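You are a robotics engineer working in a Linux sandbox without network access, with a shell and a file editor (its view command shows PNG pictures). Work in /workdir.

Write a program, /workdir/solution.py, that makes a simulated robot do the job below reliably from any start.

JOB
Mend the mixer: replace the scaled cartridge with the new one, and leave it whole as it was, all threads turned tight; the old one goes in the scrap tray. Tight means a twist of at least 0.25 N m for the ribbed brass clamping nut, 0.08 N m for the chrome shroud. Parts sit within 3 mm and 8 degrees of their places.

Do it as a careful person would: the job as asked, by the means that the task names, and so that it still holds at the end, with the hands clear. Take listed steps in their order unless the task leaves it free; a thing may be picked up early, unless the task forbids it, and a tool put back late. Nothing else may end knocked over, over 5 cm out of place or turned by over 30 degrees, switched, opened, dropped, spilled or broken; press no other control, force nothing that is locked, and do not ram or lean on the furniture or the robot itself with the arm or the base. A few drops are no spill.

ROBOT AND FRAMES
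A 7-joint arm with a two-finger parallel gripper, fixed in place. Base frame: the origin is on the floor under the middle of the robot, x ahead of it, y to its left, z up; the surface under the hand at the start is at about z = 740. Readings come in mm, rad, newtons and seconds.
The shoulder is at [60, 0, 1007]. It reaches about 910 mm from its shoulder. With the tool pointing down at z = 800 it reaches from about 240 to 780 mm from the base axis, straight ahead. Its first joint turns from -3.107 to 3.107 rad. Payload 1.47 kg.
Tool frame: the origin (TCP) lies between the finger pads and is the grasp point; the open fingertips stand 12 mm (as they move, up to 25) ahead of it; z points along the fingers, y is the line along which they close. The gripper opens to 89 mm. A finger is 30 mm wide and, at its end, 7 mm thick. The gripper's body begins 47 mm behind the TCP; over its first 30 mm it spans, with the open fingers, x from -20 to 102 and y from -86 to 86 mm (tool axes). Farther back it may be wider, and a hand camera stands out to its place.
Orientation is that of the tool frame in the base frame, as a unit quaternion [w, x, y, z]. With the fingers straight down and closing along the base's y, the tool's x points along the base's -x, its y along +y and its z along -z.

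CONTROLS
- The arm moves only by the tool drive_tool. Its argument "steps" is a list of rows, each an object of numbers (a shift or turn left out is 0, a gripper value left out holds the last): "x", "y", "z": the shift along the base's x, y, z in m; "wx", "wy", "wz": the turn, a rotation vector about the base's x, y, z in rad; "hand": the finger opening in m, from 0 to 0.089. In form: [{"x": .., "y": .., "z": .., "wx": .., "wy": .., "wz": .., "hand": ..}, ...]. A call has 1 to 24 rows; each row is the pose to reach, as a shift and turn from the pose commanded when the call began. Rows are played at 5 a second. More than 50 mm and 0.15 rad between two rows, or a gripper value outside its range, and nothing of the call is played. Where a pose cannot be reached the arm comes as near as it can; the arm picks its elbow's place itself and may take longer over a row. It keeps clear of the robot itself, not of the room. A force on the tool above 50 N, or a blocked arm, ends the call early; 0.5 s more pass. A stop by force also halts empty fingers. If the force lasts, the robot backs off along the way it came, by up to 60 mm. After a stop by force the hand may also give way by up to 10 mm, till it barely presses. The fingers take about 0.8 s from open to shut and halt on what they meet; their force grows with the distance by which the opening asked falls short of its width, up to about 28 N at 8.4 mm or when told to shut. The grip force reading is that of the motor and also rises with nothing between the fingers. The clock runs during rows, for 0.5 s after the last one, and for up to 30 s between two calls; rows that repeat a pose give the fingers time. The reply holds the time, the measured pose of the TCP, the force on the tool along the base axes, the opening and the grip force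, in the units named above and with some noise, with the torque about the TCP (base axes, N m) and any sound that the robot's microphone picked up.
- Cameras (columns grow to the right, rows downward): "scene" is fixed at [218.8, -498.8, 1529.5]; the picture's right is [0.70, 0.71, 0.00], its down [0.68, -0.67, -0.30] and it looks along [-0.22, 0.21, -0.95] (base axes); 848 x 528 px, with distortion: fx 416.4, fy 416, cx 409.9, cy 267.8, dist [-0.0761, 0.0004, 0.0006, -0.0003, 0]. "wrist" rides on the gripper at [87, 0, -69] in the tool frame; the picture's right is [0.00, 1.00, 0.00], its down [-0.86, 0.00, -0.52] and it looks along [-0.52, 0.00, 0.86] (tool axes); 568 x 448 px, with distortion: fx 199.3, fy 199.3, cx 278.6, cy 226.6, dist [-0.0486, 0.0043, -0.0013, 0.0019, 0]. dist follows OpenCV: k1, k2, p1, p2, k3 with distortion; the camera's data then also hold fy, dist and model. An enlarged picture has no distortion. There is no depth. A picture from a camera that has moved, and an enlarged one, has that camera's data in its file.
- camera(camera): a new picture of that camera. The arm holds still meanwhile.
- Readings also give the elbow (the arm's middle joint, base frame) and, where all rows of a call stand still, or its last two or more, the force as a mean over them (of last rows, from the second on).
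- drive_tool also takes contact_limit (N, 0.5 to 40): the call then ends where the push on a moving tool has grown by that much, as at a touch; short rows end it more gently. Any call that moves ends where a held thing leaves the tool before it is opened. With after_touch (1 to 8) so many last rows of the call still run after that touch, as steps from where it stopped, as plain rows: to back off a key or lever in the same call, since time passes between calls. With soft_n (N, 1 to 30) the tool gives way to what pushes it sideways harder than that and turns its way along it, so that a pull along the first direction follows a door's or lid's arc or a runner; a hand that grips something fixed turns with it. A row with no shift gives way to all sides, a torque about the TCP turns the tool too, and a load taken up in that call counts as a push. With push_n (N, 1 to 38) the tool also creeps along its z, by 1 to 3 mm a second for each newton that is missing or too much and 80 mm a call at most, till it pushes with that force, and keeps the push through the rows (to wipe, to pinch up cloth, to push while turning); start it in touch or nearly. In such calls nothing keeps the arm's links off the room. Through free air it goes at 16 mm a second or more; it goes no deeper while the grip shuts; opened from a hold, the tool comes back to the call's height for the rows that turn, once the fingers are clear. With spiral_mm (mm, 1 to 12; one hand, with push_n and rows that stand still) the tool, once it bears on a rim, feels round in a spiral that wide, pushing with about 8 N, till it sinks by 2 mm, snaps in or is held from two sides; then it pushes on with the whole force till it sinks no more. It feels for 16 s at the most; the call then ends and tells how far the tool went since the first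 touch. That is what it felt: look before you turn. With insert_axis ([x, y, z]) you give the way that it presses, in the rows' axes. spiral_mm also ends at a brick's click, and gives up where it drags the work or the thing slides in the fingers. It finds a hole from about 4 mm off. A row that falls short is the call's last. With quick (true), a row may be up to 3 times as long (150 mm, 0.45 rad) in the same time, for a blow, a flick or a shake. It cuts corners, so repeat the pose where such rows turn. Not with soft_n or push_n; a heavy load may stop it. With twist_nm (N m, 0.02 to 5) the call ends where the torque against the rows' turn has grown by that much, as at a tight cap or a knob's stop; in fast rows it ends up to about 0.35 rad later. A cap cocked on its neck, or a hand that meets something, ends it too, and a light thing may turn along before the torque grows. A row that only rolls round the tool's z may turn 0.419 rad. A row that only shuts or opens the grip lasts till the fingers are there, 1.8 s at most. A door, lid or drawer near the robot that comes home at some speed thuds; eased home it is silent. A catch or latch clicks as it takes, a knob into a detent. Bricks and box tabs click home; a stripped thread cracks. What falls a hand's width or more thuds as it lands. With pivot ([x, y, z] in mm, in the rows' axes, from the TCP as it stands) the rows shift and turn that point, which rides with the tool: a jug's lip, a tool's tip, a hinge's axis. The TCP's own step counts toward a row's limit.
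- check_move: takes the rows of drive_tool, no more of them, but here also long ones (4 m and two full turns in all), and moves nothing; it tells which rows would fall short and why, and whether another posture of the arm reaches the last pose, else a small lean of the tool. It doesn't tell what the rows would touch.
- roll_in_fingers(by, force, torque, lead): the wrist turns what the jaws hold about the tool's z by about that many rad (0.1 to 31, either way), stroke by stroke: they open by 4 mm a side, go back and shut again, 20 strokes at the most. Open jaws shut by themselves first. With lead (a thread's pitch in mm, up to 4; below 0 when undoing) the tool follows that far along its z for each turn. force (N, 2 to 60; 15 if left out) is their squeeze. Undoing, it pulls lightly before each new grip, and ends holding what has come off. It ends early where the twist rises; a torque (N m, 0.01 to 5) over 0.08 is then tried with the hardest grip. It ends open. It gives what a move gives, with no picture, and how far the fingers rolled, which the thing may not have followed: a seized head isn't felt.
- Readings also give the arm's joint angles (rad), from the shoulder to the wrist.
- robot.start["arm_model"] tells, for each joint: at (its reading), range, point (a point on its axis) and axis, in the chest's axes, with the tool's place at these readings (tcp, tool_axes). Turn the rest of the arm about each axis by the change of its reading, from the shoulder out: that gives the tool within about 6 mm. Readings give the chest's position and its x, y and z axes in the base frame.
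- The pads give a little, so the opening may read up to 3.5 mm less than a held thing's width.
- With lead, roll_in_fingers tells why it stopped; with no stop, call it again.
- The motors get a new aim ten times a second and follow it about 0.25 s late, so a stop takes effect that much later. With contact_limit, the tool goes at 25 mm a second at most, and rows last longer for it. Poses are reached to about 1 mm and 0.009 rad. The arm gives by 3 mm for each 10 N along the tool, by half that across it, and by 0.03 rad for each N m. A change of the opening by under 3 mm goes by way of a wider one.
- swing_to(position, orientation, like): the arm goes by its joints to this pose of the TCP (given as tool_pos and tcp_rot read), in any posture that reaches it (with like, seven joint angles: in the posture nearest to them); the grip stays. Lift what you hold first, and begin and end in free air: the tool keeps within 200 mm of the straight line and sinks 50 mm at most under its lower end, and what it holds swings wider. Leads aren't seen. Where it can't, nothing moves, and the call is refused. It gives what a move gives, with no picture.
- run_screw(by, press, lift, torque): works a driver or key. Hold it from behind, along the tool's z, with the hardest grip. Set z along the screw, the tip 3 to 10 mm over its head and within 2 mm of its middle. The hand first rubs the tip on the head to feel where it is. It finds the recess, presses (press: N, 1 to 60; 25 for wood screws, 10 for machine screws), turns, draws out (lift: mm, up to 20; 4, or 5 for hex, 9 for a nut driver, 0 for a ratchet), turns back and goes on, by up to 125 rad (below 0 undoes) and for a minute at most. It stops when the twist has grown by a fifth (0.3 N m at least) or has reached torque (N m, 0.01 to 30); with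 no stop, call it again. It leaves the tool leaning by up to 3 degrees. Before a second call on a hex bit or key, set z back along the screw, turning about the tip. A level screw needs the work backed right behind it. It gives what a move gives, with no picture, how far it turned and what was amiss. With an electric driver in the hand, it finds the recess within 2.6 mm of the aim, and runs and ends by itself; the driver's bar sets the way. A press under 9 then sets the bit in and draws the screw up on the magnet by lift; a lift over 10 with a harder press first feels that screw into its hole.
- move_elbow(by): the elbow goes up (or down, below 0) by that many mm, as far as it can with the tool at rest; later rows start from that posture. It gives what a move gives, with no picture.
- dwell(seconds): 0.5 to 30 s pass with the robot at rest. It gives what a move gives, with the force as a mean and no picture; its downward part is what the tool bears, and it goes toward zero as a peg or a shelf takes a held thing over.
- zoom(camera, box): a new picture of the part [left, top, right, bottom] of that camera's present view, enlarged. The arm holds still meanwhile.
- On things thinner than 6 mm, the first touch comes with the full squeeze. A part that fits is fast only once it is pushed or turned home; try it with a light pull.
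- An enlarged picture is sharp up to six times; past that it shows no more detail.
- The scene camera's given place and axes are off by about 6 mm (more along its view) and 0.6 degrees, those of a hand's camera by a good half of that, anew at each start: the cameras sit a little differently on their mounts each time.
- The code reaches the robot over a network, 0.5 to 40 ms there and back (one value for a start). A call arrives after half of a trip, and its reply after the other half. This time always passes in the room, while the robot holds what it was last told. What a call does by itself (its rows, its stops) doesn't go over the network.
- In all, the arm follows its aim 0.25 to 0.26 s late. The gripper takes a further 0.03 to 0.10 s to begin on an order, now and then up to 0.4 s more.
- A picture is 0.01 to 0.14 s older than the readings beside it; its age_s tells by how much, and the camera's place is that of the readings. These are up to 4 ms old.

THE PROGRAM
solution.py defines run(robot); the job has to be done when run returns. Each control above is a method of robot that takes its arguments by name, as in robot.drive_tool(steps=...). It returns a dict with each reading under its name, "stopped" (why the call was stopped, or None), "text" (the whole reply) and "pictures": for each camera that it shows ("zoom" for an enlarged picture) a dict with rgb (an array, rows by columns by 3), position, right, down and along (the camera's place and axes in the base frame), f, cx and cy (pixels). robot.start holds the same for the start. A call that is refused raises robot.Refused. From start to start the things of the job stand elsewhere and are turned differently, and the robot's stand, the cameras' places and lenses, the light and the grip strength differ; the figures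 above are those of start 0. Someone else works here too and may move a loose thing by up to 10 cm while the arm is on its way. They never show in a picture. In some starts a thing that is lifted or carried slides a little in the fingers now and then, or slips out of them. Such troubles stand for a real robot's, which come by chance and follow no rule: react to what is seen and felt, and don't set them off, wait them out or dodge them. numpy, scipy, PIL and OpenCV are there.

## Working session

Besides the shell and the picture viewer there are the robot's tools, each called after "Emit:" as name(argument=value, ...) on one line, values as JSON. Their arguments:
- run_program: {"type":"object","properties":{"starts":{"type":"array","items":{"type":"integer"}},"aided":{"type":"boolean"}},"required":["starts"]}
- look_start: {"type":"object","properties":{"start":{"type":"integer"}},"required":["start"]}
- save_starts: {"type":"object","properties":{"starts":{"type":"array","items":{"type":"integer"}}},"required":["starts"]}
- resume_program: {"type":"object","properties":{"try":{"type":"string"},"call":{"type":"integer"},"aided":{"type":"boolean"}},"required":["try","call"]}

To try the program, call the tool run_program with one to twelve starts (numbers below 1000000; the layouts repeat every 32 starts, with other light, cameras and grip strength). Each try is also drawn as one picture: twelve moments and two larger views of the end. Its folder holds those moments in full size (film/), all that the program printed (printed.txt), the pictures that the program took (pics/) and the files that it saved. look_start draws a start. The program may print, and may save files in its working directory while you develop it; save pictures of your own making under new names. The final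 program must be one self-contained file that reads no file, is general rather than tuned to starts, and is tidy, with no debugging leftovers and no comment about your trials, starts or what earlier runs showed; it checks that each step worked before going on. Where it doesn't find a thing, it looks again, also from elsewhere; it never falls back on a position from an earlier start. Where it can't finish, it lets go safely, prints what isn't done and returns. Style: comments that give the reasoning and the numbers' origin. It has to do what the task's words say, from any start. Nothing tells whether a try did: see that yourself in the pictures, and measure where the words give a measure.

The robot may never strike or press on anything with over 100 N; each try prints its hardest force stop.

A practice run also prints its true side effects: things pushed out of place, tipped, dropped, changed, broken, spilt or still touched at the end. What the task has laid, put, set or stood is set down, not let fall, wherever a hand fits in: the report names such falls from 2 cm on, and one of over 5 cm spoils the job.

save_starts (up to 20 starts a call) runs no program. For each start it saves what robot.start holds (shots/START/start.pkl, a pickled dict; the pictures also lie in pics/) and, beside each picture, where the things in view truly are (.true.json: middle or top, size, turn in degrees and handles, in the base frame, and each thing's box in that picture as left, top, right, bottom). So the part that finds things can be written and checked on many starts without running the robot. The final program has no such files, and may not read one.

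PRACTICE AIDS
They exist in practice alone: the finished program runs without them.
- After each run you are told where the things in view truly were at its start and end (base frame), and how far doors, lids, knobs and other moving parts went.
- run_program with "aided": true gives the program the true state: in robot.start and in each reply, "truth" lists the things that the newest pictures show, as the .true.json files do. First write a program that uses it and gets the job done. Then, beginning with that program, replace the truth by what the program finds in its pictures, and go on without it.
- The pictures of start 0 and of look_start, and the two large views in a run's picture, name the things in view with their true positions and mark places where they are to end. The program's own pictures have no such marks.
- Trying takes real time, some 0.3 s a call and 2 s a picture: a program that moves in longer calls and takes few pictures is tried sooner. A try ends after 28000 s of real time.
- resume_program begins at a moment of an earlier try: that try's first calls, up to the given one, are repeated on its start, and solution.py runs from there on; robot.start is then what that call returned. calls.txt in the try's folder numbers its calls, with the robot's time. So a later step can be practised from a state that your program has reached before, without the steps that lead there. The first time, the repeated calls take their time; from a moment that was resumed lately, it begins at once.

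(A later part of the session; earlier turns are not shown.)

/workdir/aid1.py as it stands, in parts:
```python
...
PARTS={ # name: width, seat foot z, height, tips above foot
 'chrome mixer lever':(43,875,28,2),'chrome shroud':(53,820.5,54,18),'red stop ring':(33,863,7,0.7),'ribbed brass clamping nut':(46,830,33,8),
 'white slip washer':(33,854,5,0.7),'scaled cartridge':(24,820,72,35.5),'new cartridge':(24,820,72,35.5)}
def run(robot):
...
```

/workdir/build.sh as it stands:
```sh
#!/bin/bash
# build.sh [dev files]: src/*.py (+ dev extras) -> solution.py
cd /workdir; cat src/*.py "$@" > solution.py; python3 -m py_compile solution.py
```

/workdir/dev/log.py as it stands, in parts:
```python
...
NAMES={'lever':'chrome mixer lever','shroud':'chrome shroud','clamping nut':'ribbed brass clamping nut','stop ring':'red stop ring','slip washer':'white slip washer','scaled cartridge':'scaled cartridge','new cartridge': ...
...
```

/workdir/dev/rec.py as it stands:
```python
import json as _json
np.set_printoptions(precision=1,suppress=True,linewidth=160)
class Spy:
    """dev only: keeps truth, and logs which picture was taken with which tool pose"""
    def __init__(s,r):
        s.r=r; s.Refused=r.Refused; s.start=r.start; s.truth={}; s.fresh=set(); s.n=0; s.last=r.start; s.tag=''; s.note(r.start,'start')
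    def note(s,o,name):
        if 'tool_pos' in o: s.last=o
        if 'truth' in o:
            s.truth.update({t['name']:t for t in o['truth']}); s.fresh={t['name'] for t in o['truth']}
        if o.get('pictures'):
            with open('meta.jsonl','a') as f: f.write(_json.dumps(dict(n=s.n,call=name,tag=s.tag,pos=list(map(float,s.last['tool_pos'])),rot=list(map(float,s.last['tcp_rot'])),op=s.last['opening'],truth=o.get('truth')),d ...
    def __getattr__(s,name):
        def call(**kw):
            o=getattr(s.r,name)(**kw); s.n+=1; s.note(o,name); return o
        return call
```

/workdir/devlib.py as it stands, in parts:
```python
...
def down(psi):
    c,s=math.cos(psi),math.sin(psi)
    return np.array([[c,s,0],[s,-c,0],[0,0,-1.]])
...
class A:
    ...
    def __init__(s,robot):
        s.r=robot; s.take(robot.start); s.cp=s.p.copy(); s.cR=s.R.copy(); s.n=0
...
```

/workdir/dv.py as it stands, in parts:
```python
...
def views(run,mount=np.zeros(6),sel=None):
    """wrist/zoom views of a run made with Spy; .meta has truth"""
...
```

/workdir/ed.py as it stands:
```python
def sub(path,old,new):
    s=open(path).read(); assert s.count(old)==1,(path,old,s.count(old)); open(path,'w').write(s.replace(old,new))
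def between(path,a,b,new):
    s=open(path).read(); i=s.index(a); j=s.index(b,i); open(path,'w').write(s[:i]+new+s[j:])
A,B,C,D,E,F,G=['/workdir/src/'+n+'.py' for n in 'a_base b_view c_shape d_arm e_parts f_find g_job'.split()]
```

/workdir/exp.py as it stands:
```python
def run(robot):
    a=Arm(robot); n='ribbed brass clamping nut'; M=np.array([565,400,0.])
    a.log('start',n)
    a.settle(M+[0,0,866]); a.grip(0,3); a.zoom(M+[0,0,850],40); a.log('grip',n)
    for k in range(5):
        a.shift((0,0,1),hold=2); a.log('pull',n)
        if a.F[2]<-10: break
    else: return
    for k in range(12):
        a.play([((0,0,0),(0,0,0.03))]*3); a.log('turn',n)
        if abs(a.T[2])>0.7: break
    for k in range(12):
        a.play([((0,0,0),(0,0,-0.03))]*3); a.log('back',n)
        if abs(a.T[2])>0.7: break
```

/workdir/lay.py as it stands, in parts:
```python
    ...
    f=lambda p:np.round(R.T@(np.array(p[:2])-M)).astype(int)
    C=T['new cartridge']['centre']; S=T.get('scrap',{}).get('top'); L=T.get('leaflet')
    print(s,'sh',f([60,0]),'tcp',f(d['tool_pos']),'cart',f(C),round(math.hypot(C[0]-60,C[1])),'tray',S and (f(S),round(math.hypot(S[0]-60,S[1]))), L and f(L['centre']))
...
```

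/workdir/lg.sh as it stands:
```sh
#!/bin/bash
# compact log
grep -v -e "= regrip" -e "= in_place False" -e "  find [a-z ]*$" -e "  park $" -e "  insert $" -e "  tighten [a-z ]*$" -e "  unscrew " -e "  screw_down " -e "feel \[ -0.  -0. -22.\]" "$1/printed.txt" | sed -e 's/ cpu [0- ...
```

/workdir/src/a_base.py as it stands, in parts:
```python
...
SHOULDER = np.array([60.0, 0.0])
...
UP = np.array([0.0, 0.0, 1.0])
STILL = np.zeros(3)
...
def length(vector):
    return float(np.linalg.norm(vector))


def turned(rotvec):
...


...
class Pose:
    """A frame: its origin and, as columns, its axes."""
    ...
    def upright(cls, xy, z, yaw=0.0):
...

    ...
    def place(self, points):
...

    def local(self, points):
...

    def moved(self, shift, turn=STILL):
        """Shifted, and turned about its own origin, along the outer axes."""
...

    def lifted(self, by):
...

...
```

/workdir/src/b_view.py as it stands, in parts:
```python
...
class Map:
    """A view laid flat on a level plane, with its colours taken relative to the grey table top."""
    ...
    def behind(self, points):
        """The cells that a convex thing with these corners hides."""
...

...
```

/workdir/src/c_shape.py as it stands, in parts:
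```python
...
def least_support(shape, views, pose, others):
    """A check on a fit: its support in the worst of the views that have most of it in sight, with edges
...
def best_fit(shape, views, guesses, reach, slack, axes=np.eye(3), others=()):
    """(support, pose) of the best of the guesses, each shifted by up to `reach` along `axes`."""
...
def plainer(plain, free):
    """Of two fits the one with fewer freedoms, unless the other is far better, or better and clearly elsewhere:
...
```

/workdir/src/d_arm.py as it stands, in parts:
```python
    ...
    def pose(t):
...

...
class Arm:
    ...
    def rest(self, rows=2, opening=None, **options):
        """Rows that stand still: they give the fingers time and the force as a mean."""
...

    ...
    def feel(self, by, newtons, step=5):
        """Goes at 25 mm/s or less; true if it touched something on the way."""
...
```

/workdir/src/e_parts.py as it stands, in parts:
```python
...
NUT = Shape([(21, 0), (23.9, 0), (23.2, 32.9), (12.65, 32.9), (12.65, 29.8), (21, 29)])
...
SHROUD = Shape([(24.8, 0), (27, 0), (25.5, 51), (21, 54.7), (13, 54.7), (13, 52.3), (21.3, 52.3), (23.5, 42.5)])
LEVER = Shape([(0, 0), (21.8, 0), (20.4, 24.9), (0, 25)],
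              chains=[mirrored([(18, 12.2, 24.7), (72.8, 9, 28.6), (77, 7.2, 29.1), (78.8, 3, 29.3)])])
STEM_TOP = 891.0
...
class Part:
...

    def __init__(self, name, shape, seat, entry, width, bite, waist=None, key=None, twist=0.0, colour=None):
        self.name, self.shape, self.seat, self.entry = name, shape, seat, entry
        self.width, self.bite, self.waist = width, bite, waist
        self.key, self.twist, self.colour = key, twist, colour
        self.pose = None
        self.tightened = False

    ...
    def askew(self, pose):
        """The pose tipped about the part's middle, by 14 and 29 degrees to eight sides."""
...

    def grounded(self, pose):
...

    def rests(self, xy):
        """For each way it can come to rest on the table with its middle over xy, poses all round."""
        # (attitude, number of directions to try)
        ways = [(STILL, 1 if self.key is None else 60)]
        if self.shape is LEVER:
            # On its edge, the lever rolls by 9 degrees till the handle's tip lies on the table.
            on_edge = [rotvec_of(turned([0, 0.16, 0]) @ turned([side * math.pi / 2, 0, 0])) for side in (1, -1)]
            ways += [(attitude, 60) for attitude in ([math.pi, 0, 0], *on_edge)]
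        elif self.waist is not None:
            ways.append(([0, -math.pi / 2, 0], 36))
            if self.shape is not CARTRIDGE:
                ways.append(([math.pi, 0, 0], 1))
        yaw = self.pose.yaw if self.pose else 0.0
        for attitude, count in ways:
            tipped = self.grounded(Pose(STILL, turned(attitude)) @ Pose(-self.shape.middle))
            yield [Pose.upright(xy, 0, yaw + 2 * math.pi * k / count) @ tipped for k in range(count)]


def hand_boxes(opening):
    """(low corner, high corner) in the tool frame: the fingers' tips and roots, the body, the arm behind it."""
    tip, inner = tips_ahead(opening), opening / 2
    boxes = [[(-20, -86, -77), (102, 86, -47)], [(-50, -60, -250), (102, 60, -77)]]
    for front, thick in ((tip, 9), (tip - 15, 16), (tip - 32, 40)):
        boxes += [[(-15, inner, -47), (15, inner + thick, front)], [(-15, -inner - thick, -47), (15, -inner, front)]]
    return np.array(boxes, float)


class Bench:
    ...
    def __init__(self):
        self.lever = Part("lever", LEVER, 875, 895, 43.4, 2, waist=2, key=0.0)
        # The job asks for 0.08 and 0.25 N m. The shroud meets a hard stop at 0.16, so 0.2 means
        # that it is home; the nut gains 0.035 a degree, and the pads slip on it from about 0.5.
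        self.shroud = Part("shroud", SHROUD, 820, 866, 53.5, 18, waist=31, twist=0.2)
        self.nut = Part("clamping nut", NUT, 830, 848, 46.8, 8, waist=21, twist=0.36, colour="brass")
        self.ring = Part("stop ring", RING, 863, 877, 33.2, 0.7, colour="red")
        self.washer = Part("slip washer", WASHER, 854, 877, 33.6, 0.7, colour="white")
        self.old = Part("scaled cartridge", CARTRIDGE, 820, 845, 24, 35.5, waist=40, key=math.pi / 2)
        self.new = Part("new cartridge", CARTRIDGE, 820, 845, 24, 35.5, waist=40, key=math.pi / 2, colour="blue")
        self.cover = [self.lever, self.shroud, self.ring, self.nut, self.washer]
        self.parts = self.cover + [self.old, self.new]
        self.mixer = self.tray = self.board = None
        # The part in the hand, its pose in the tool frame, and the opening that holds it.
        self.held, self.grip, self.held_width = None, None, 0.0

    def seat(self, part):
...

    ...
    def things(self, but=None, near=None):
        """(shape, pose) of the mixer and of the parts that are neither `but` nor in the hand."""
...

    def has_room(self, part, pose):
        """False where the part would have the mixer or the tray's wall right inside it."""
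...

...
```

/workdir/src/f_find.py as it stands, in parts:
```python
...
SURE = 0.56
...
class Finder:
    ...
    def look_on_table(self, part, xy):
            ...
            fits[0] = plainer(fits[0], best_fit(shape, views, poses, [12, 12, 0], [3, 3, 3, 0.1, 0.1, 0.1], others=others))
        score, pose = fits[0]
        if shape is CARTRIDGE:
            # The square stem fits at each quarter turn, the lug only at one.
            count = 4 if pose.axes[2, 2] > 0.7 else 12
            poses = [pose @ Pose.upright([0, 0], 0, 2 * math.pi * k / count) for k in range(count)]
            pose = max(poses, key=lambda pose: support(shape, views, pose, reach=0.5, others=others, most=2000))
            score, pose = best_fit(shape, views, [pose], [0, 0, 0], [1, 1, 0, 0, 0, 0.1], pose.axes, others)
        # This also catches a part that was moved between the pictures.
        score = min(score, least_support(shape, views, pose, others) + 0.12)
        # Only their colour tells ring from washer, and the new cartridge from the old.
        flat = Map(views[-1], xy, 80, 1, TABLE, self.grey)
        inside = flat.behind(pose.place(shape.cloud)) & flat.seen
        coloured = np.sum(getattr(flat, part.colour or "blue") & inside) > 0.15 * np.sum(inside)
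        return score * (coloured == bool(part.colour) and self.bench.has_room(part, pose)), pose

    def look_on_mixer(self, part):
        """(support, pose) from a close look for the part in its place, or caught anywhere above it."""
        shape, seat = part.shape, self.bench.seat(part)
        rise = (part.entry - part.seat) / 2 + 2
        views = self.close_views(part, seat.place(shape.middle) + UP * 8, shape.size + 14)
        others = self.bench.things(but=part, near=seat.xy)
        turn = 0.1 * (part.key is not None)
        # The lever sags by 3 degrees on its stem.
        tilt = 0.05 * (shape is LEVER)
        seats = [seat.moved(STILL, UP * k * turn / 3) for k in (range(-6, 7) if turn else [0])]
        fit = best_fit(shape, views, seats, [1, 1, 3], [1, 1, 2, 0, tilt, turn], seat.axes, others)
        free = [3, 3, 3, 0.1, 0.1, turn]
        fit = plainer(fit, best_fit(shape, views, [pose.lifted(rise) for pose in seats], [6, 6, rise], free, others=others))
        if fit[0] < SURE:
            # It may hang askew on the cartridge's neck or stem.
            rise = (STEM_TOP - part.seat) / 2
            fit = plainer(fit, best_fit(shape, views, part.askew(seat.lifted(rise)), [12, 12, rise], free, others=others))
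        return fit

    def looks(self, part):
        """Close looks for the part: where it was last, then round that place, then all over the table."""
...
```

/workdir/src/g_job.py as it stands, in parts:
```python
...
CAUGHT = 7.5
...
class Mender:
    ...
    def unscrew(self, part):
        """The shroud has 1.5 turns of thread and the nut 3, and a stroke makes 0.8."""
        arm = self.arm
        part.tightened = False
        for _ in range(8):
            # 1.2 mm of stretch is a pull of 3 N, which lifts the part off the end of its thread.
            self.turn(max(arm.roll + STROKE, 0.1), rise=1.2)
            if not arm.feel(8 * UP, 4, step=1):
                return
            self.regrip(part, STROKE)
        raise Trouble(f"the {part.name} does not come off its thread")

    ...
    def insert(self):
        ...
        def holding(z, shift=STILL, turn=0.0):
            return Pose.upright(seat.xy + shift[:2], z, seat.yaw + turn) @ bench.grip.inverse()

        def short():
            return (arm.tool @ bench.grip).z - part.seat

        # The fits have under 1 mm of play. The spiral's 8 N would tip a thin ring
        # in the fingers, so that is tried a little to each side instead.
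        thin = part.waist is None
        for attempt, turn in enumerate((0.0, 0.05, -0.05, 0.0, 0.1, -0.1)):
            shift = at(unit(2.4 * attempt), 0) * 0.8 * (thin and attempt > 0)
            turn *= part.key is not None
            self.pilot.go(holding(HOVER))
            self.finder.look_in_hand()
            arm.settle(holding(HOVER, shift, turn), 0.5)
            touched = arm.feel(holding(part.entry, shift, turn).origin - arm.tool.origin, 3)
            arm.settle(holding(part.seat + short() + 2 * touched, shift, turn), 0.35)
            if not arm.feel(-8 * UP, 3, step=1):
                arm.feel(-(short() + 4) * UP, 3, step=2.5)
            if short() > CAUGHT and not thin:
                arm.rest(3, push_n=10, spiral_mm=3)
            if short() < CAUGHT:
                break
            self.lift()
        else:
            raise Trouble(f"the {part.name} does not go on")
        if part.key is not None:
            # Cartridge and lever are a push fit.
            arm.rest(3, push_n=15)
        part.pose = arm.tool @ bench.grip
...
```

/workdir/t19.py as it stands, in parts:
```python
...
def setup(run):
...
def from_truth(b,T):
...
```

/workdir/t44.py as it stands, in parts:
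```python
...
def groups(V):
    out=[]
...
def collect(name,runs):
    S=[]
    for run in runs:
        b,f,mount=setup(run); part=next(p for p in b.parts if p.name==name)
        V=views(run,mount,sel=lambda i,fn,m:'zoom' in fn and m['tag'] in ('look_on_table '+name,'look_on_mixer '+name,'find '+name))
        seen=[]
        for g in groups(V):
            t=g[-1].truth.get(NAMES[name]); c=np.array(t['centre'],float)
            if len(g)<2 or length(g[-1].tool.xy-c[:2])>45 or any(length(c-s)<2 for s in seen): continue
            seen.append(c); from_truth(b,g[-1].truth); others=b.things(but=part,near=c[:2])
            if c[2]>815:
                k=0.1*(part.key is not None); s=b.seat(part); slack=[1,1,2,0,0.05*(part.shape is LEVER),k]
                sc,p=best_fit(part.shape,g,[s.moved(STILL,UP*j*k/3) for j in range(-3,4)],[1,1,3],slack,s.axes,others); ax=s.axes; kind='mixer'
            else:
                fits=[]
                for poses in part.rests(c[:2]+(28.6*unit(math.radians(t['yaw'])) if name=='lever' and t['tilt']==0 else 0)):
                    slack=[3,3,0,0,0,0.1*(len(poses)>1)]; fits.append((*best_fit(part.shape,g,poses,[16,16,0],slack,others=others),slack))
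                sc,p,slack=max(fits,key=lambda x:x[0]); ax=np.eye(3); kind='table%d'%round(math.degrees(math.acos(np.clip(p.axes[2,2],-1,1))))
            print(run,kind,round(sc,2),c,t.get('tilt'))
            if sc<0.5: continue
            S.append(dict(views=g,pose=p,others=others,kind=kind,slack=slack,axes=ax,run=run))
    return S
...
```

```bash
cd /workdir; cp -r src src_033; cat > e1.py <<'EOF'
from ed import *
sub(E,'''    def __init__(self, name, shape, seat, entry, width, bite, waist=None, key=None, twist=0.0, colour=None):
        self.name, self.shape, self.seat, self.entry = name, shape, seat, entry
        self.width, self.bite, self.waist = width, bite, waist
        self.key, self.twist, self.colour = key, twist, colour
''','''    def __init__(self, name, shape, seat, entry, width, bite, waist, key=None, twist=0.0, colour=None):
        self.name, self.shape, self.seat, self.entry = name, shape, seat, entry
        self.width, self.bite, self.waist = width, bite, waist
        self.key, self.twist, self.colour = key, twist, colour
        # Ring and washer are flat, and alike from both faces.
        self.thin = shape.height < 10
''')
between(E,'''        elif self.waist is not None:
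            ways.append''','''def hand_boxes''','''        else:
            ways.append(([0, -math.pi / 2, 0], 36))
            if self.shape in (NUT, SHROUD):
                ways.append(([math.pi, 0, 0], 1))
        yaw = self.pose.yaw if self.pose else 0.0
        for attitude, count in ways:
            tipped = self.grounded(Pose(STILL, turned(attitude)) @ Pose(-self.shape.middle))
            poses = [Pose.upright(xy, 0, yaw + 2 * math.pi * k / count) @ tipped for k in range(count)]
            # Of a thin part on its edge, the face away from the robot counts as its top: that is easier to turn up.
            yield [pose for pose in poses if not self.thin or pose.axes[:2, 2] @ (xy - SHOULDER) > -1]


''')
sub(E,'''RING, 863, 877, 33.2, 0.7, colour''','''RING, 863, 877, 33.2, 0.7, waist=3.5, colour''')
sub(E,'''WASHER, 854, 877, 33.6, 0.7, colour''','''WASHER, 854, 877, 33.6, 0.7, waist=2.7, colour''')
sub(G,'''        thin = part.waist is None
''','')
sub(G,'''0.8 * (thin and attempt > 0)''','''0.8 * (part.thin and attempt > 0)''')
sub(G,'''            if short() > CAUGHT and not thin:
                arm.rest(3, push_n=10, spiral_mm=3)
''','''            # The spiral's time may run out while a long part is still sliding down.
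            was_short = math.inf
            while CAUGHT < short() < was_short - 15 and not part.thin:
                was_short = short()
                arm.rest(3, push_n=10, spiral_mm=3)
''')
sub(G,'''            if not arm.feel(8 * UP, 4, step=1):
                return
''','''            # On its thread it does not give at all. Where it binds at the thread's end, it takes a harder pull.
            height = arm.tool.z
            arm.feel(8 * UP, 4 if abs(arm.twist) < 0.25 else 12, step=1)
            if not arm.stopped or arm.tool.z > height + 2.5:
                return
''')
between(F,'''        # This also catches a part that was moved between the pictures.''','''    def look_on_mixer''','''        # This also catches a part that was moved between the pictures.
        score = min(score, least_support(shape, views, pose, others) + 0.12)
        return score * (self.has_colour(part, pose, views[-1]) and self.bench.has_room(part, pose)), pose

    def has_colour(self, part, pose, view):
        """Only their colour tells ring from washer, washer from the cartridge's shoulder, and the new cartridge from the old."""
        middle = pose.place(part.shape.middle)
        flat = Map(view, middle[:2], 80, 1, middle[2], self.grey)
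        inside = flat.behind(pose.place(part.shape.cloud)) & flat.seen
        self.dbg = np.sum(getattr(flat, part.colour or "blue") & inside) / max(1, np.sum(inside))
        return (np.sum(getattr(flat, part.colour or "blue") & inside) > 0.15 * np.sum(inside)) == bool(part.colour)

''')
EOF
python3 e1.py
cat > t51.py <<'EOF'
# positives and negatives for look_on_mixer
from t44 import *
import io
order=['new cartridge','slip washer','clamping nut','stop ring','shroud','lever']
for run in sys.argv[1:]:
    b,f,mount=setup(run)
    V=views(run,mount,sel=lambda i,fn,m:'zoom' in fn and m['tag'].startswith('look_on_mixer'))
    for g in groups(V):
        name=g[0].meta['tag'].split(' ',1)[1]
        if name not in order: continue
        k=order.index(name); f.close_views=lambda *a:g
        for q in b.parts: q.pose=b.seat(q) if q.name in order[:k+1] else None
        out=''
        for nm in order[k:k+2]:
            part=next(p for p in b.parts if p.name==nm)
            s,p=f.look_on_mixer(part); f.has_colour(part,p,g[-1]); o=f.bench.things(but=part,near=p.xy)
            out+=f" | {'+' if nm==name else '-'}{nm:13s} {s:.2f} least {least_support(part.shape,g,p,o):.2f} col {f.dbg:.2f} dz {p.z-part.seat:5.1f} dxy {length(p.xy-b.mixer.xy):4.1f} tilt {math.degrees(p.tilt):2.0f}"
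        print(run,out,flush=True)
EOF
(python3 t51.py 032_start13 032_start14 032_start15 028_start0 028_start2 > o1.txt 2>&1 &) ; python3 t51.py 032_start16 032_start17 032_start18 028_start6 028_start8 > o2.txt 2>&1; sleep 5; cat o1.txt o2.txt | sort -k3,4
```

```text
028_start0  | +clamping nut  0.89 least 0.89 col 0.41 dz  -0.0 dxy  0.2 tilt  0 | -stop ring     0.33 least 0.32 col 0.00 dz   1.6 dxy  0.1 tilt  0
028_start2  | +clamping nut  0.88 least 0.85 col 0.41 dz   0.5 dxy  0.1 tilt  0 | -stop ring     0.32 least 0.32 col 0.00 dz   2.1 dxy  0.4 tilt  0
028_start6  | +clamping nut  0.86 least 0.83 col 0.46 dz   0.2 dxy  0.2 tilt  0 | -stop ring     0.38 least 0.33 col 0.00 dz  -0.3 dxy  1.0 tilt 16
028_start8  | +clamping nut  0.90 least 0.88 col 0.25 dz   0.2 dxy  0.5 tilt  0 | -stop ring     0.41 least 0.38 col 0.00 dz  -0.6 dxy  3.0 tilt 28
032_start13  | +clamping nut  0.89 least 0.89 col 0.35 dz   0.1 dxy  0.5 tilt  0 | -stop ring     0.39 least 0.36 col 0.00 dz  -0.4 dxy  3.7 tilt 29
032_start14  | +clamping nut  0.83 least 0.81 col 0.53 dz   0.1 dxy  0.3 tilt  0 | -stop ring     0.33 least 0.32 col 0.00 dz   1.6 dxy  0.1 tilt  0
032_start15  | +clamping nut  0.89 least 0.88 col 0.48 dz  -0.0 dxy  0.1 tilt  0 | -stop ring     0.32 least 0.30 col 0.00 dz   1.4 dxy  0.2 tilt  0
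032_start16  | +clamping nut  0.89 least 0.86 col 0.41 dz   0.1 dxy  0.3 tilt  0 | -stop ring     0.34 least 0.34 col 0.00 dz   1.5 dxy  0.2 tilt  0
032_start17  | +clamping nut  0.87 least 0.86 col 0.44 dz   0.1 dxy  0.2 tilt  0 | -stop ring     0.37 least 0.31 col 0.00 dz   1.6 dxy  0.3 tilt 15
032_start18  | +clamping nut  0.90 least 0.87 col 0.42 dz   0.2 dxy  0.3 tilt  0 | -stop ring     0.37 least 0.32 col 0.00 dz   1.4 dxy  0.2 tilt 14
032_start16  | +lever         0.60 least 0.52 col 0.00 dz   0.9 dxy  0.8 tilt  1
028_start2  | +lever         0.61 least 0.50 col 0.00 dz   0.6 dxy  0.4 tilt  0
028_start6  | +lever         0.64 least 0.58 col 0.00 dz   0.4 dxy  0.5 tilt  0
028_start0  | +lever         0.66 least 0.58 col 0.00 dz   0.4 dxy  0.4 tilt  2
032_start17  | +lever         0.66 least 0.54 col 0.00 dz   0.7 dxy  0.4 tilt  1
028_start8  | +lever         0.67 least 0.59 col 0.00 dz   1.3 dxy  0.2 tilt  1
032_start13  | +lever         0.67 least 0.62 col 0.00 dz   0.8 dxy  0.6 tilt  1
032_start18  | +lever         0.67 least 0.55 col 0.00 dz   2.6 dxy  1.1 tilt  0
032_start18  | +lever         0.69 least 0.58 col 0.00 dz   1.8 dxy  1.1 tilt  1
032_start14  | +lever         0.71 least 0.59 col 0.00 dz   0.1 dxy  0.5 tilt  0
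032_start15  | +lever         0.71 least 0.63 col 0.00 dz   0.5 dxy  0.5 tilt  1
028_start0  | +new cartridge 0.75 least 0.73 col 0.32 dz   0.0 dxy  0.6 tilt  0 | -slip washer   0.63 least 0.61 col 0.02 dz  -3.8 dxy  0.5 tilt  0
028_start2  | +new cartridge 0.72 least 0.70 col 0.45 dz   0.7 dxy  0.8 tilt  0 | -slip washer   0.59 least 0.57 col 0.05 dz  -3.8 dxy  1.3 tilt  0
028_start6  | +new cartridge 0.72 least 0.71 col 0.30 dz  -0.0 dxy  0.7 tilt  0 | -slip washer   0.62 least 0.58 col 0.14 dz  -4.3 dxy  1.0 tilt  0
028_start8  | +new cartridge 0.77 least 0.74 col 0.39 dz   0.3 dxy  0.7 tilt  0 | -slip washer   0.61 least 0.57 col 0.05 dz  -4.4 dxy  1.1 tilt  0
032_start13  | +new cartridge 0.76 least 0.74 col 0.47 dz   0.3 dxy  0.4 tilt  0 | -slip washer   0.63 least 0.61 col 0.08 dz  -4.1 dxy  0.9 tilt  0
032_start14  | +new cartridge 0.74 least 0.72 col 0.27 dz   0.4 dxy  0.7 tilt  0 | -slip washer   0.64 least 0.54 col 0.09 dz  -4.4 dxy  0.5 tilt  0
032_start15  | +new cartridge 0.73 least 0.59 col 0.33 dz   0.2 dxy  0.7 tilt  0 | -slip washer   0.67 least 0.63 col 0.10 dz  -4.0 dxy  0.7 tilt  0
032_start16  | +new cartridge 0.72 least 0.68 col 0.48 dz   0.4 dxy  0.5 tilt  0 | -slip washer   0.63 least 0.58 col 0.04 dz  -4.0 dxy  0.9 tilt  0
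032_start17  | +new cartridge 0.75 least 0.74 col 0.48 dz   0.3 dxy  0.4 tilt  0 | -slip washer   0.65 least 0.35 col 0.02 dz  -3.6 dxy  0.3 tilt  0
032_start18  | +new cartridge 0.75 least 0.73 col 0.34 dz   0.9 dxy  0.6 tilt  0 | -slip washer   0.62 least 0.62 col 0.07 dz  -4.6 dxy  0.6 tilt  0
032_start14  | +shroud        0.70 least 0.67 col 0.02 dz  -0.3 dxy  0.0 tilt  0 | -lever         0.23 least 0.18 col 0.01 dz   0.4 dxy  0.4 tilt  1
028_start2  | +shroud        0.71 least 0.69 col 0.01 dz   0.4 dxy  0.2 tilt  0 | -lever         0.21 least 0.19 col 0.01 dz   1.1 dxy  0.4 tilt  1
028_start8  | +shroud        0.71 least 0.71 col 0.01 dz  -0.1 dxy  0.2 tilt  0 | -lever         0.20 least 0.17 col 0.01 dz   1.1 dxy  0.5 tilt  1
032_start17  | +shroud        0.71 least 0.70 col 0.02 dz   0.1 dxy  0.3 tilt  0 | -lever         0.28 least 0.13 col 0.01 dz   6.9 dxy  8.5 tilt 29
028_start6  | +shroud        0.72 least 0.71 col 0.02 dz  -0.4 dxy  0.3 tilt  0 | -lever         0.26 least 0.18 col 0.01 dz   1.7 dxy  4.7 tilt 30
028_start0  | +shroud        0.73 least 0.70 col 0.02 dz  -0.2 dxy  0.3 tilt  0 | -lever         0.28 least 0.14 col 0.01 dz   2.7 dxy  5.6 tilt 30
032_start13  | +shroud        0.73 least 0.72 col 0.03 dz  -0.0 dxy  0.5 tilt  0 | -lever         0.19 least 0.18 col 0.02 dz  -0.4 dxy  1.0 tilt  1
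032_start16  | +shroud        0.73 least 0.71 col 0.02 dz   0.1 dxy  0.3 tilt  0 | -lever         0.31 least 0.18 col 0.01 dz   4.3 dxy  6.0 tilt 32
032_start15  | +shroud        0.74 least 0.73 col 0.03 dz   0.2 dxy  0.3 tilt  0 | -lever         0.20 least 0.19 col 0.02 dz   1.1 dxy  0.6 tilt  1
032_start18  | +shroud        0.74 least 0.72 col 0.03 dz   0.1 dxy  0.0 tilt  0 | -lever         0.20 least 0.18 col 0.02 dz   1.1 dxy  0.4 tilt  1
028_start0  | +slip washer   0.80 least 0.71 col 0.39 dz  -0.2 dxy  0.7 tilt  0 | -clamping nut  0.36 least 0.38 col 0.07 dz  -3.7 dxy  1.2 tilt  0
028_start2  | +slip washer   0.84 least 0.83 col 0.19 dz  -0.3 dxy  0.7 tilt  0 | -clamping nut  0.33 least 0.32 col 0.09 dz  -3.2 dxy  0.3 tilt  0
028_start6  | +slip washer   0.85 least 0.85 col 0.45 dz  -0.2 dxy  1.1 tilt  0 | -clamping nut  0.37 least 0.38 col 0.10 dz  -3.6 dxy  0.9 tilt  0
028_start8  | +slip washer   0.86 least 0.86 col 0.29 dz   0.1 dxy  1.1 tilt  0 | -clamping nut  0.32 least 0.32 col 0.08 dz  -2.3 dxy  0.6 tilt  0
032_start13  | +slip washer   0.88 least 0.86 col 0.24 dz   0.2 dxy  0.3 tilt  0 | -clamping nut  0.35 least 0.32 col 0.08 dz  -2.9 dxy  0.7 tilt  0
032_start14  | +slip washer   0.88 least 0.88 col 0.36 dz  -0.2 dxy  0.5 tilt  0 | -clamping nut  0.36 least 0.35 col 0.11 dz  -3.0 dxy  0.3 tilt  0
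032_start15  | +slip washer   0.90 least 0.89 col 0.23 dz   0.1 dxy  1.3 tilt  0 | -clamping nut  0.36 least 0.36 col 0.08 dz  -3.9 dxy  1.2 tilt  0
032_start16  | +slip washer   0.88 least 0.88 col 0.41 dz  -0.1 dxy  0.7 tilt  0 | -clamping nut  0.37 least 0.38 col 0.09 dz  -4.0 dxy  0.7 tilt  0
032_start17  | +slip washer   0.80 least 0.72 col 0.32 dz  -0.4 dxy  0.8 tilt  0 | -clamping nut  0.38 least 0.39 col 0.11 dz  -3.6 dxy  0.4 tilt  0
032_start18  | +slip washer   0.86 least 0.82 col 0.30 dz  -0.3 dxy  0.3 tilt  0 | -clamping nut  0.37 least 0.35 col 0.09 dz  -3.5 dxy  0.5 tilt  0
028_start0  | +stop ring     0.81 least 0.79 col 0.29 dz  -0.2 dxy  0.2 tilt  0 | -shroud        0.33 least 0.33 col 0.05 dz  -4.2 dxy  0.1 tilt  0
028_start2  | +stop ring     0.77 least 0.75 col 0.30 dz   0.5 dxy  0.8 tilt  0 | -shroud        0.37 least 0.35 col 0.04 dz  -1.7 dxy 13.3 tilt 14
028_start6  | +stop ring     0.77 least 0.77 col 0.31 dz  -0.1 dxy  0.9 tilt  0 | -shroud        0.28 least 0.27 col 0.05 dz  -3.1 dxy  0.2 tilt  0
028_start8  | +stop ring     0.75 least 0.72 col 0.18 dz   0.4 dxy  0.3 tilt  0 | -shroud        0.33 least 0.32 col 0.03 dz  -3.6 dxy  0.1 tilt  0
032_start13  | +stop ring     0.76 least 0.75 col 0.28 dz   0.3 dxy  0.9 tilt  0 | -shroud        0.32 least 0.29 col 0.04 dz  -3.7 dxy  0.7 tilt  0
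032_start14  | +stop ring     0.75 least 0.75 col 0.30 dz   0.2 dxy  0.9 tilt  0 | -shroud        0.36 least 0.34 col 0.02 dz  -4.2 dxy  0.3 tilt  0
032_start15  | +stop ring     0.80 least 0.79 col 0.30 dz   0.0 dxy  0.1 tilt  0 | -shroud        0.32 least 0.28 col 0.05 dz  -3.6 dxy  0.3 tilt  0
032_start16  | +stop ring     0.80 least 0.79 col 0.30 dz  -0.6 dxy  1.0 tilt  0 | -shroud        0.32 least 0.31 col 0.03 dz  -3.5 dxy  0.4 tilt  0
032_start17  | +stop ring     0.78 least 0.77 col 0.31 dz   0.3 dxy  0.2 tilt  0 | -shroud        0.34 least 0.33 col 0.04 dz  -3.8 dxy  0.2 tilt  0
032_start18  | +stop ring     0.73 least 0.73 col 0.29 dz   0.4 dxy  0.6 tilt  0 | -shroud        0.33 least 0.32 col 0.03 dz  -3.3 dxy  0.3 tilt  0
```

```bash
cd /workdir; cat > e1.py <<'EOF'
from ed import *
between(F,'''        turn = 0.1 * (part.key is not None)
        # The lever sags''','''    def looks(self''','''        turn = 0.1 * (part.key is not None)

        def fitted(guesses, reach, slack):
            score, pose = best_fit(shape, views, guesses, reach, slack, seat.axes, others)
            # Nothing sits lower than its place: that is the rim of the part below.
            return score * (seat.local(pose.place(shape.middle))[2] > shape.middle[2] - 2.2), pose

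        seats = [seat.moved(STILL, UP * k * turn / 3) for k in (range(-6, 7) if turn else [0])]
        # The lever sags by 3 degrees on its stem.
        fit = fitted(seats, [1, 1, 3], [1, 1, 2, 0, 0.05 * (shape is LEVER), turn])
        free = [3, 3, 3, 0.1, 0.1, turn]
        fit = plainer(fit, fitted([pose.lifted(rise) for pose in seats], [6, 6, rise], free))
        if fit[0] < SURE:
            # It may hang askew on the cartridge's neck or stem.
            rise = (STEM_TOP - part.seat) / 2
            fit = plainer(fit, fitted(part.askew(seat.lifted(rise)), [12, 12, rise], free))
        return fit

''')
EOF
python3 e1.py
(python3 t51.py 032_start13 032_start14 032_start15 028_start0 028_start2 > o1.txt 2>&1 &) ; python3 t51.py 032_start16 032_start17 032_start18 028_start6 028_start8 > o2.txt 2>&1; sleep 8; cat o1.txt o2.txt | sort -k3,4 | cut -c1-190 | grep -e "+new" -e "+slip" -e "+stop"
```

```text
028_start0  | +new cartridge 0.75 least 0.73 col 0.32 dz   0.0 dxy  0.6 tilt  0 | -slip washer   0.55 least 0.50 col 0.02 dz  -2.1 dxy  1.0 tilt 13
028_start2  | +new cartridge 0.72 least 0.70 col 0.45 dz   0.7 dxy  0.8 tilt  0 | -slip washer   0.53 least 0.48 col 0.08 dz  -0.4 dxy  0.9 tilt  1
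028_start6  | +new cartridge 0.72 least 0.71 col 0.30 dz  -0.0 dxy  0.7 tilt  0 | -slip washer   0.00 least 0.58 col 0.14 dz  -4.3 dxy  1.0 tilt  0
028_start8  | +new cartridge 0.77 least 0.74 col 0.39 dz   0.3 dxy  0.7 tilt  0 | -slip washer   0.56 least 0.52 col 0.07 dz  -1.7 dxy  0.7 tilt  6
032_start13  | +new cartridge 0.76 least 0.74 col 0.47 dz   0.3 dxy  0.4 tilt  0 | -slip washer   0.43 least 0.51 col 0.12 dz  -1.3 dxy  5.4 tilt  3
032_start14  | +new cartridge 0.74 least 0.72 col 0.27 dz   0.4 dxy  0.7 tilt  0 | -slip washer   0.55 least 0.53 col 0.12 dz  -1.9 dxy  0.9 tilt  5
032_start15  | +new cartridge 0.73 least 0.59 col 0.33 dz   0.2 dxy  0.7 tilt  0 | -slip washer   0.53 least 0.49 col 0.11 dz  -1.6 dxy  0.8 tilt  3
032_start16  | +new cartridge 0.72 least 0.68 col 0.48 dz   0.4 dxy  0.5 tilt  0 | -slip washer   0.52 least 0.47 col 0.07 dz  -1.4 dxy  0.8 tilt  5
032_start17  | +new cartridge 0.75 least 0.74 col 0.48 dz   0.3 dxy  0.4 tilt  0 | -slip washer   0.54 least 0.48 col 0.03 dz  -1.7 dxy  0.3 tilt  3
032_start18  | +new cartridge 0.75 least 0.73 col 0.34 dz   0.9 dxy  0.6 tilt  0 | -slip washer   0.62 least 0.61 col 0.10 dz  -1.9 dxy  1.6 tilt 14
028_start0  | +slip washer   0.80 least 0.71 col 0.39 dz  -0.2 dxy  0.7 tilt  0 | -clamping nut  0.26 least 0.26 col 0.06 dz   4.9 dxy  0.4 tilt  2
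028_start2  | +slip washer   0.84 least 0.83 col 0.19 dz  -0.3 dxy  0.7 tilt  0 | -clamping nut  0.34 least 0.37 col 0.07 dz   0.9 dxy 19.2 tilt 31
028_start6  | +slip washer   0.85 least 0.85 col 0.45 dz  -0.2 dxy  1.1 tilt  0 | -clamping nut  0.34 least 0.32 col 0.10 dz  -1.1 dxy  6.5 tilt  2
028_start8  | +slip washer   0.86 least 0.86 col 0.29 dz   0.1 dxy  1.1 tilt  0 | -clamping nut  0.37 least 0.37 col 0.09 dz  -2.0 dxy  6.4 tilt  2
032_start13  | +slip washer   0.88 least 0.86 col 0.24 dz   0.2 dxy  0.3 tilt  0 | -clamping nut  0.25 least 0.24 col 0.07 dz   5.2 dxy  0.7 tilt  2
032_start14  | +slip washer   0.88 least 0.88 col 0.36 dz  -0.2 dxy  0.5 tilt  0 | -clamping nut  0.32 least 0.33 col 0.07 dz   1.4 dxy 17.2 tilt 30
032_start15  | +slip washer   0.90 least 0.89 col 0.23 dz   0.1 dxy  1.3 tilt  0 | -clamping nut  0.32 least 0.22 col 0.07 dz   1.2 dxy  3.1 tilt  1
032_start16  | +slip washer   0.88 least 0.88 col 0.41 dz  -0.1 dxy  0.7 tilt  0 | -clamping nut  0.34 least 0.36 col 0.07 dz  -1.5 dxy  9.6 tilt 16
032_start17  | +slip washer   0.80 least 0.72 col 0.32 dz  -0.4 dxy  0.8 tilt  0 | -clamping nut  0.26 least 0.25 col 0.10 dz   5.1 dxy  1.2 tilt  1
032_start18  | +slip washer   0.86 least 0.82 col 0.30 dz  -0.3 dxy  0.3 tilt  0 | -clamping nut  0.25 least 0.25 col 0.07 dz   4.9 dxy  0.9 tilt  2
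028_start0  | +stop ring     0.81 least 0.79 col 0.29 dz  -0.2 dxy  0.2 tilt  0 | -shroud        0.31 least 0.31 col 0.05 dz  -0.2 dxy 14.8 tilt 16
028_start2  | +stop ring     0.77 least 0.75 col 0.30 dz   0.5 dxy  0.8 tilt  0 | -shroud        0.00 least 0.33 col 0.04 dz  -2.8 dxy  0.5 tilt  0
028_start6  | +stop ring     0.77 least 0.77 col 0.31 dz  -0.1 dxy  0.9 tilt  0 | -shroud        0.00 least 0.27 col 0.05 dz  -3.1 dxy  0.2 tilt  0
028_start8  | +stop ring     0.75 least 0.72 col 0.18 dz   0.4 dxy  0.3 tilt  0 | -shroud        0.32 least 0.27 col 0.03 dz   4.3 dxy 27.0 tilt 27
032_start13  | +stop ring     0.76 least 0.75 col 0.28 dz   0.3 dxy  0.9 tilt  0 | -shroud        0.00 least 0.29 col 0.04 dz  -3.7 dxy  0.7 tilt  0
032_start14  | +stop ring     0.75 least 0.75 col 0.30 dz   0.2 dxy  0.9 tilt  0 | -shroud        0.00 least 0.34 col 0.02 dz  -4.2 dxy  0.3 tilt  0
032_start15  | +stop ring     0.80 least 0.79 col 0.30 dz   0.0 dxy  0.1 tilt  0 | -shroud        0.00 least 0.28 col 0.05 dz  -3.6 dxy  0.3 tilt  0
032_start16  | +stop ring     0.80 least 0.79 col 0.30 dz  -0.6 dxy  1.0 tilt  0 | -shroud        0.00 least 0.31 col 0.03 dz  -3.5 dxy  0.4 tilt  0
032_start17  | +stop ring     0.78 least 0.77 col 0.31 dz   0.3 dxy  0.2 tilt  0 | -shroud        0.31 least 0.29 col 0.04 dz   1.6 dxy 15.6 tilt 16
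032_start18  | +stop ring     0.73 least 0.73 col 0.29 dz   0.4 dxy  0.6 tilt  0 | -shroud        0.28 least 0.27 col 0.03 dz  -0.7 dxy 13.9 tilt 14
```

```bash
cd /workdir; cat > e1.py <<'EOF'
from ed import *
between(F,'''
        def fitted(guesses''','''    def looks(self''','''        seats = [seat.moved(STILL, UP * k * turn / 3) for k in (range(-6, 7) if turn else [0])]
        # The lever sags by 3 degrees on its stem.
        fit = best_fit(shape, views, seats, [1, 1, 3], [1, 1, 2, 0, 0.05 * (shape is LEVER), turn], seat.axes, others)
        free = [3, 3, 3, 0.1, 0.1, turn]
        fit = plainer(fit, best_fit(shape, views, [pose.lifted(rise) for pose in seats], [6, 6, rise], free, others=others))

        def too_low(pose):
            """What seems to sit lower than the part's place is the rim of the part below."""
            return seat.local(pose.place(shape.middle))[2] < shape.middle[2] - 2.2

        if fit[0] < SURE or too_low(fit[1]):
            # It may hang askew on the cartridge's neck or stem.
            rise = (STEM_TOP - part.seat) / 2
            fit = plainer(fit, best_fit(shape, views, part.askew(seat.lifted(rise)), [12, 12, rise], free, others=others))
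        return (0.0, seat) if too_low(fit[1]) else fit

''')
EOF
python3 e1.py
cat > t52.py <<'EOF'
# colour shares on the table
from t44 import *
for run in sys.argv[1:]:
    b,f,mount=setup(run)
    V=views(run,mount,sel=lambda i,fn,m:'zoom' in fn and m['tag'].startswith('look_on_table'))
    out=''
    for g in groups(V):
        name=g[0].meta['tag'].split(' ',1)[1]; from_truth(b,g[-1].truth); part=next(p for p in b.parts if p.name==name)
        t=g[-1].truth.get(NAMES[name])
        if t.get('tilt',0)>5 or length(part.pose.xy-g[-1].tool.xy)>120: continue
        sh=[]
        for v in g: f.has_colour(part,part.pose,v); sh.append(f.dbg)
        out+=f" {name.split()[0][:4]} "+'/'.join(f'{100*x:.0f}' for x in sh)
    print(run,f.grey.round(2),out,flush=True)
EOF
(python3 t52.py 032_start13 032_start14 032_start15 028_start0 028_start2 028_start9 028_start11 025_start4 025_start7 > o1.txt 2>&1 &) ; python3 t52.py 032_start16 032_start17 032_start18 028_start6 028_start8 028_start12 025_start10 025_start23 026_start1 026_start5> o2.txt 2>&1; sleep 3; cat o1.txt o2.txt
```

```text
032_start13 [4.69 4.73 4.74]  scal 0/0/0 new 44/25/39 slip 44/42 clam 81/47 stop 56/56 shro 0/0 leve 0/0 scal 0/0/0
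032_start14 [4.44 4.49 4.52]  scal 0/0/0 new 55/35/36 slip 41/43 clam 81/83 stop 55/54 shro 0/0 leve 0/0 scal 0/0/0
032_start15 [4.5  4.57 4.64]  leve 0 leve 0 scal 0/0/0 new 40/33/53 slip 44/45 clam 81/64 clam 81/62 stop 53/55 shro 0/0 leve 0/0 leve 0/0 scal 0/0/0
028_start0 [4.64 4.72 4.77]  scal 0/0/0 new 40/27/45 slip 42/42 clam 80/79 stop 55/54 shro 0/0 leve 0/0 scal 0/0/0
028_start2 [4.65 4.71 4.75]  scal 0/0/0 new 36/28/48 slip 44/43 clam 80/47 stop 54/55 shro 0/0 leve 0/0 scal 0/0/0
028_start9 [4.59 4.64 4.66]  scal 0/0/0 new 53/34/37 slip 43/43 clam 80/61 stop 55/53 shro 0/0 leve 0/0 scal 0/0/0
028_start11 [4.67 4.65 4.65]  scal 0/0/0 new 39/34/51 slip 43/40 clam 53/82 stop 54/56 shro 0/0 leve 0/0 scal 0/0/0
025_start4 [4.49 4.48 4.48] 
025_start7 [4.74 4.74 4.74] 
032_start16 [4.62 4.66 4.68]  scal 0/0/0 new 36/30/48 slip 44/43 clam 39/82 stop 56/56 shro 0/0 leve 0/0 scal 0/0/0
032_start17 [4.62 4.66 4.7 ]  leve 0/0 scal 0/0/0 new 35/28/51 slip 44/41 clam 43/72 stop 54/54 shro 0/0 leve 0/0 scal 0/0/0
032_start18 [4.4  4.42 4.42]  scal 0/0/0 new 41/29/55 slip 44/45 clam 67/53 stop 55/56 shro 0/0 leve 0/0 leve 0/0 scal 0/0/0
028_start6 [4.51 4.54 4.57]  scal 0/0/0 new 56/31/34 slip 45/46 clam 52/70 stop 54/55 shro 0/0 leve 0/0 scal 0/0/0
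028_start8 [4.61 4.64 4.66]  scal 0/0/0 new 37/25/39 slip 44/44 clam 67/38 stop 55/55 shro 0/0 leve 0/0 scal 0/0/0
028_start12 [4.43 4.45 4.48]  scal 0/0/0 scal 0/0/0 new 40/27/46 slip 44/44 clam 66/80 stop 55/54 shro 0/0 leve 0/0 scal 0/0/0
025_start10 [4.74 4.75 4.76] 
025_start23 [4.67 4.68 4.65] 
Traceback (most recent call last):
  File "/workdir/t52.py", line 10, in <module>
    if t.get('tilt',0)>5 or length(part.pose.xy-g[-1].tool.xy)>120: continue
       ^^^^^
AttributeError: 'NoneType' object has no attribute 'get'
```

```bash
cd /workdir; cat > e1.py <<'EOF'
from ed import *
between(F,'''    def has_colour''','''    def look_on_mixer''','''    def has_colour(self, part, pose, view):
        """Only their colour tells ring from washer, and the new cartridge from the old. It fills a quarter of the outline or more."""
        middle = pose.place(part.shape.middle)
        flat = Map(view, middle[:2], 80, 1, middle[2], self.grey)
        inside = flat.behind(pose.place(part.shape.cloud)) & flat.seen
        return (np.sum(getattr(flat, part.colour or "blue") & inside) > 0.12 * np.sum(inside)) == bool(part.colour)

''')
EOF
python3 e1.py; ./lg.sh runs/033_start15 200 | grep -B22 -A32 "not seen in the fingers"
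```

```text
 472.5 #210 = look_on_mixer new cartridge 0.75 [647.5 -222.9 819.9] yaw 135.7 tilt 0.0 | err [-0.5 0.2 -0.6] ttilt 0 dyaw -0.3
 472.5 #210 = in_place True
 472.5 #210 put_on slip washer True
 485.3 #215 = look_on_table slip washer 0.93 [456.5 -59.5 740.] yaw 102.0 tilt 0.0 | err [0.5 0.5 0.7] ttilt 0
 497.0 #221 = pick op 34.1 tool [456.7 -59.7 766.1] tilt 0 roll -0.87
 506.6 #225 = look_in_hand 0.73 grip [0. -0.1 26.] [645.1 -221.7 911.9] yaw 45.3 tilt 0.2 | err [0.1 0.3 0.6] ttilt 0
 520.8 #234 feel [-0. -0. -18.7] -> True went [-1.4 0.5 -14.9] F [0. 0.4 -0.1]
 520.8 #234 = insert [646.7 -222.2 853.8] yaw 45.4 tilt 0.2 | err [-0.3 -0.2 -0.5] ttilt 0
 523.4 #236 put_on slip washer False
 524.4 #237 swing [-0.04, 0.62, -0.46, 1.34, 0.28, 1.25, -0.16] -> [-0.21, 0.58, -0.21, 1.34, 0.12, 1.23, -0.08] moved 0.6 
 531.3 #241 = look_on_mixer slip washer 0.88 [646.6 -221.9 853.7] yaw 45.1 tilt 0.0 | err [-0.4 0.1 0.4] ttilt 0
 531.3 #241 = in_place True
 531.3 #241 put_on clamping nut True
 540.7 #247 = look_on_table clamping nut 0.66 [672.6 -124.7 776.4] yaw -61.9 tilt 175.7 | err [0.2 -0.9 0.] ttilt 172
 562.9 #254 = pick op 48.2 tool [666.6 -120.7 779.6] tilt 20 roll -2.11
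 567.4 #256 = look_in_hand 0.65 grip [-4.7 0.9 4.9] [670.8 -123.8 861.4] yaw -62.0 tilt 171.8 | err [0.8 -0.9 -0.9] ttilt 174
 579.5 #260 swing [-0.72, 0.36, -0.49, 1.66, 0.18, 1.17, -0.12] -> [-0.99, 0.33, -0.18, 1.66, 0.06, 1.16, -0.04] moved 0.4 
 582.0 #262 swing [-0.99, 0.41, -0.18, 1.8, 0.09, 0.94, -0.06] -> [-1.1, 0.4, -0.04, 1.8, 0.02, 0.94, -0.01] moved 0.2 
 595.8 #268 = set_down [293.5 -511.1 777.] tilt 63 J [-1.19, 0.52, 0.05, 2.6, 0.01, -1.07, -0.03]
 595.8 #268 put_on clamping nut False
 605.8 #273 = look_on_table clamping nut 0.58 [304.6 -535.2 763.9] yaw -65.6 tilt 90.0 | err [-0.2 0.8 -0.1] ttilt 90
 618.6 #276 = pick op 48.0 tool [298.6 -522.1 778.5] tilt 25 roll -0.03
clamping nut: the clamping nut is not seen in the fingers
 623.1 #278 free_hand 
 628.9 #281 swing [-1.03, 0.42, -0.13, 1.78, 0.07, 0.95, -0.05] -> [-1.08, 0.42, -0.08, 1.78, 0.04, 0.94, -0.03] moved 0.3 
 643.2 #287 = set_down [295.1 -514.3 763.9] tilt 63 J [-1.18, 0.52, 0.05, 2.59, 0.01, -1.07, -0.03]
 644.3 #288 put_on clamping nut False
 654.3 #293 = look_on_table clamping nut 0.88 [300.6 -526.4 740.] yaw 114.6 tilt 0.0 | err [-0.4 -0.4 0.5] ttilt 0
 665.5 #297 = pick op 46.6 tool [300.6 -526.9 771.2] tilt 0 roll 0.69
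 677.3 #301 = look_in_hand 0.71 grip [-0.5 -0. 37.1] [645.5 -222.2 905.7] yaw 45.3 tilt 0.2 | err [0.5 -0.2 -0.8] ttilt 0
 689.1 #308 feel [-0. -0. -8.] -> True went [0.4 0.2 -5.6] F [0.6 0.8 -0.5]
 691.5 #309 rest {'push_n': 10, 'spiral_mm': 3} went [0.9 -0.3 -7.7] F [-0.9 0.1 4.1] stopped in row 3: it sank and bears again, or is held from two sides; the comman | clock: 691.5
 691.5 #309 = insert [647.1 -223.1 834.2] yaw 45.3 tilt 0.3 | err [0.2 -0.1 -0.3] ttilt 0
 702.5 #313 turn -2.50 went -2.32 Tz 0.05 F [-3.9 2.5 4.8] 
 706.8 #314 turn -2.50 went -2.32 Tz 0.03 F [1.4 2.3 3.1] 
 717.6 #318 turn -2.50 went -2.31 Tz 0.02 F [4.2 0.4 0.8] 
 721.9 #319 turn -2.50 went -2.33 Tz -0.02 F [-2.7 -0.4 2.7] 
 733.4 #323 turn -2.50 went -2.31 Tz -0.02 F [0.8 0. 0.4] 
 737.7 #324 turn -2.50 went -2.33 Tz -0.02 F [-3.1 1.3 1.1] 
 747.9 #327 turn -2.50 went -2.31 Tz 0.00 F [0.3 0.9 2.6] 
 750.6 #328 turn -2.50 went -1.37 Tz -0.10 F [1.7 -2.5 0.5] stopped in row 12: the torque grew by th
    Tz: 0.28 0.33 0.33 0.36 0.48 0.26 0.18 0.23 0.31 0.09 0.17 0.11 0.03
 765.0 #341 = tighten True
 768.0 #343 put_on clamping nut False
 775.1 #347 = look_on_mixer clamping nut 0.88 [646.8 -222.8 829.6] yaw 45.1 tilt 0.0 | err [-0.2 0.2 0.] ttilt 0
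 775.1 #347 = in_place True
 775.1 #347 put_on stop ring True
 780.0 #349 swing [-0.44, 0.39, 0.51, 1.71, -0.21, 1.09, -0.76] -> [-0.21, 0.36, 0.24, 1.72, -0.09, 1.07, -0.84] moved 0.2 
 785.7 #353 = look_on_table stop ring 0.86 [625.8 -3.5 740.] yaw 65.6 tilt 0.0 | err [-0.2 -0.5 0.5] ttilt 0
 796.5 #358 = pick op 32.6 tool [625.3 -3.8 766.1] tilt 0 roll 0.51
 805.9 #362 = look_in_hand 0.78 grip [0.4 -0.1 25.7] [647. -222.7 910.5] yaw 45.0 tilt 0.3 | err [0. 0.3 -0.] ttilt 0
 819.3 #371 feel [-0. -0. -9.8] -> True went [0.2 0.1 -5.] F [-0.6 0.7 1.]
 819.3 #371 = insert [647.2 -222.8 863.8] yaw 45.2 tilt 0.1 | err [0.2 0.2 0.3] ttilt 0
 821.9 #373 put_on stop ring False
 828.1 #377 = look_on_mixer stop ring 0.78 [646.8 -223. 862.5] yaw 45.1 tilt 0.0 | err [-0.2 0. 0.] ttilt 0
```

```bash
cd /workdir; ./build.sh dev/rec.py dev/log.py; df -h /workdir | tail -1
```

```text
/dev/vda        252G  3.1G   79G   4% /
```

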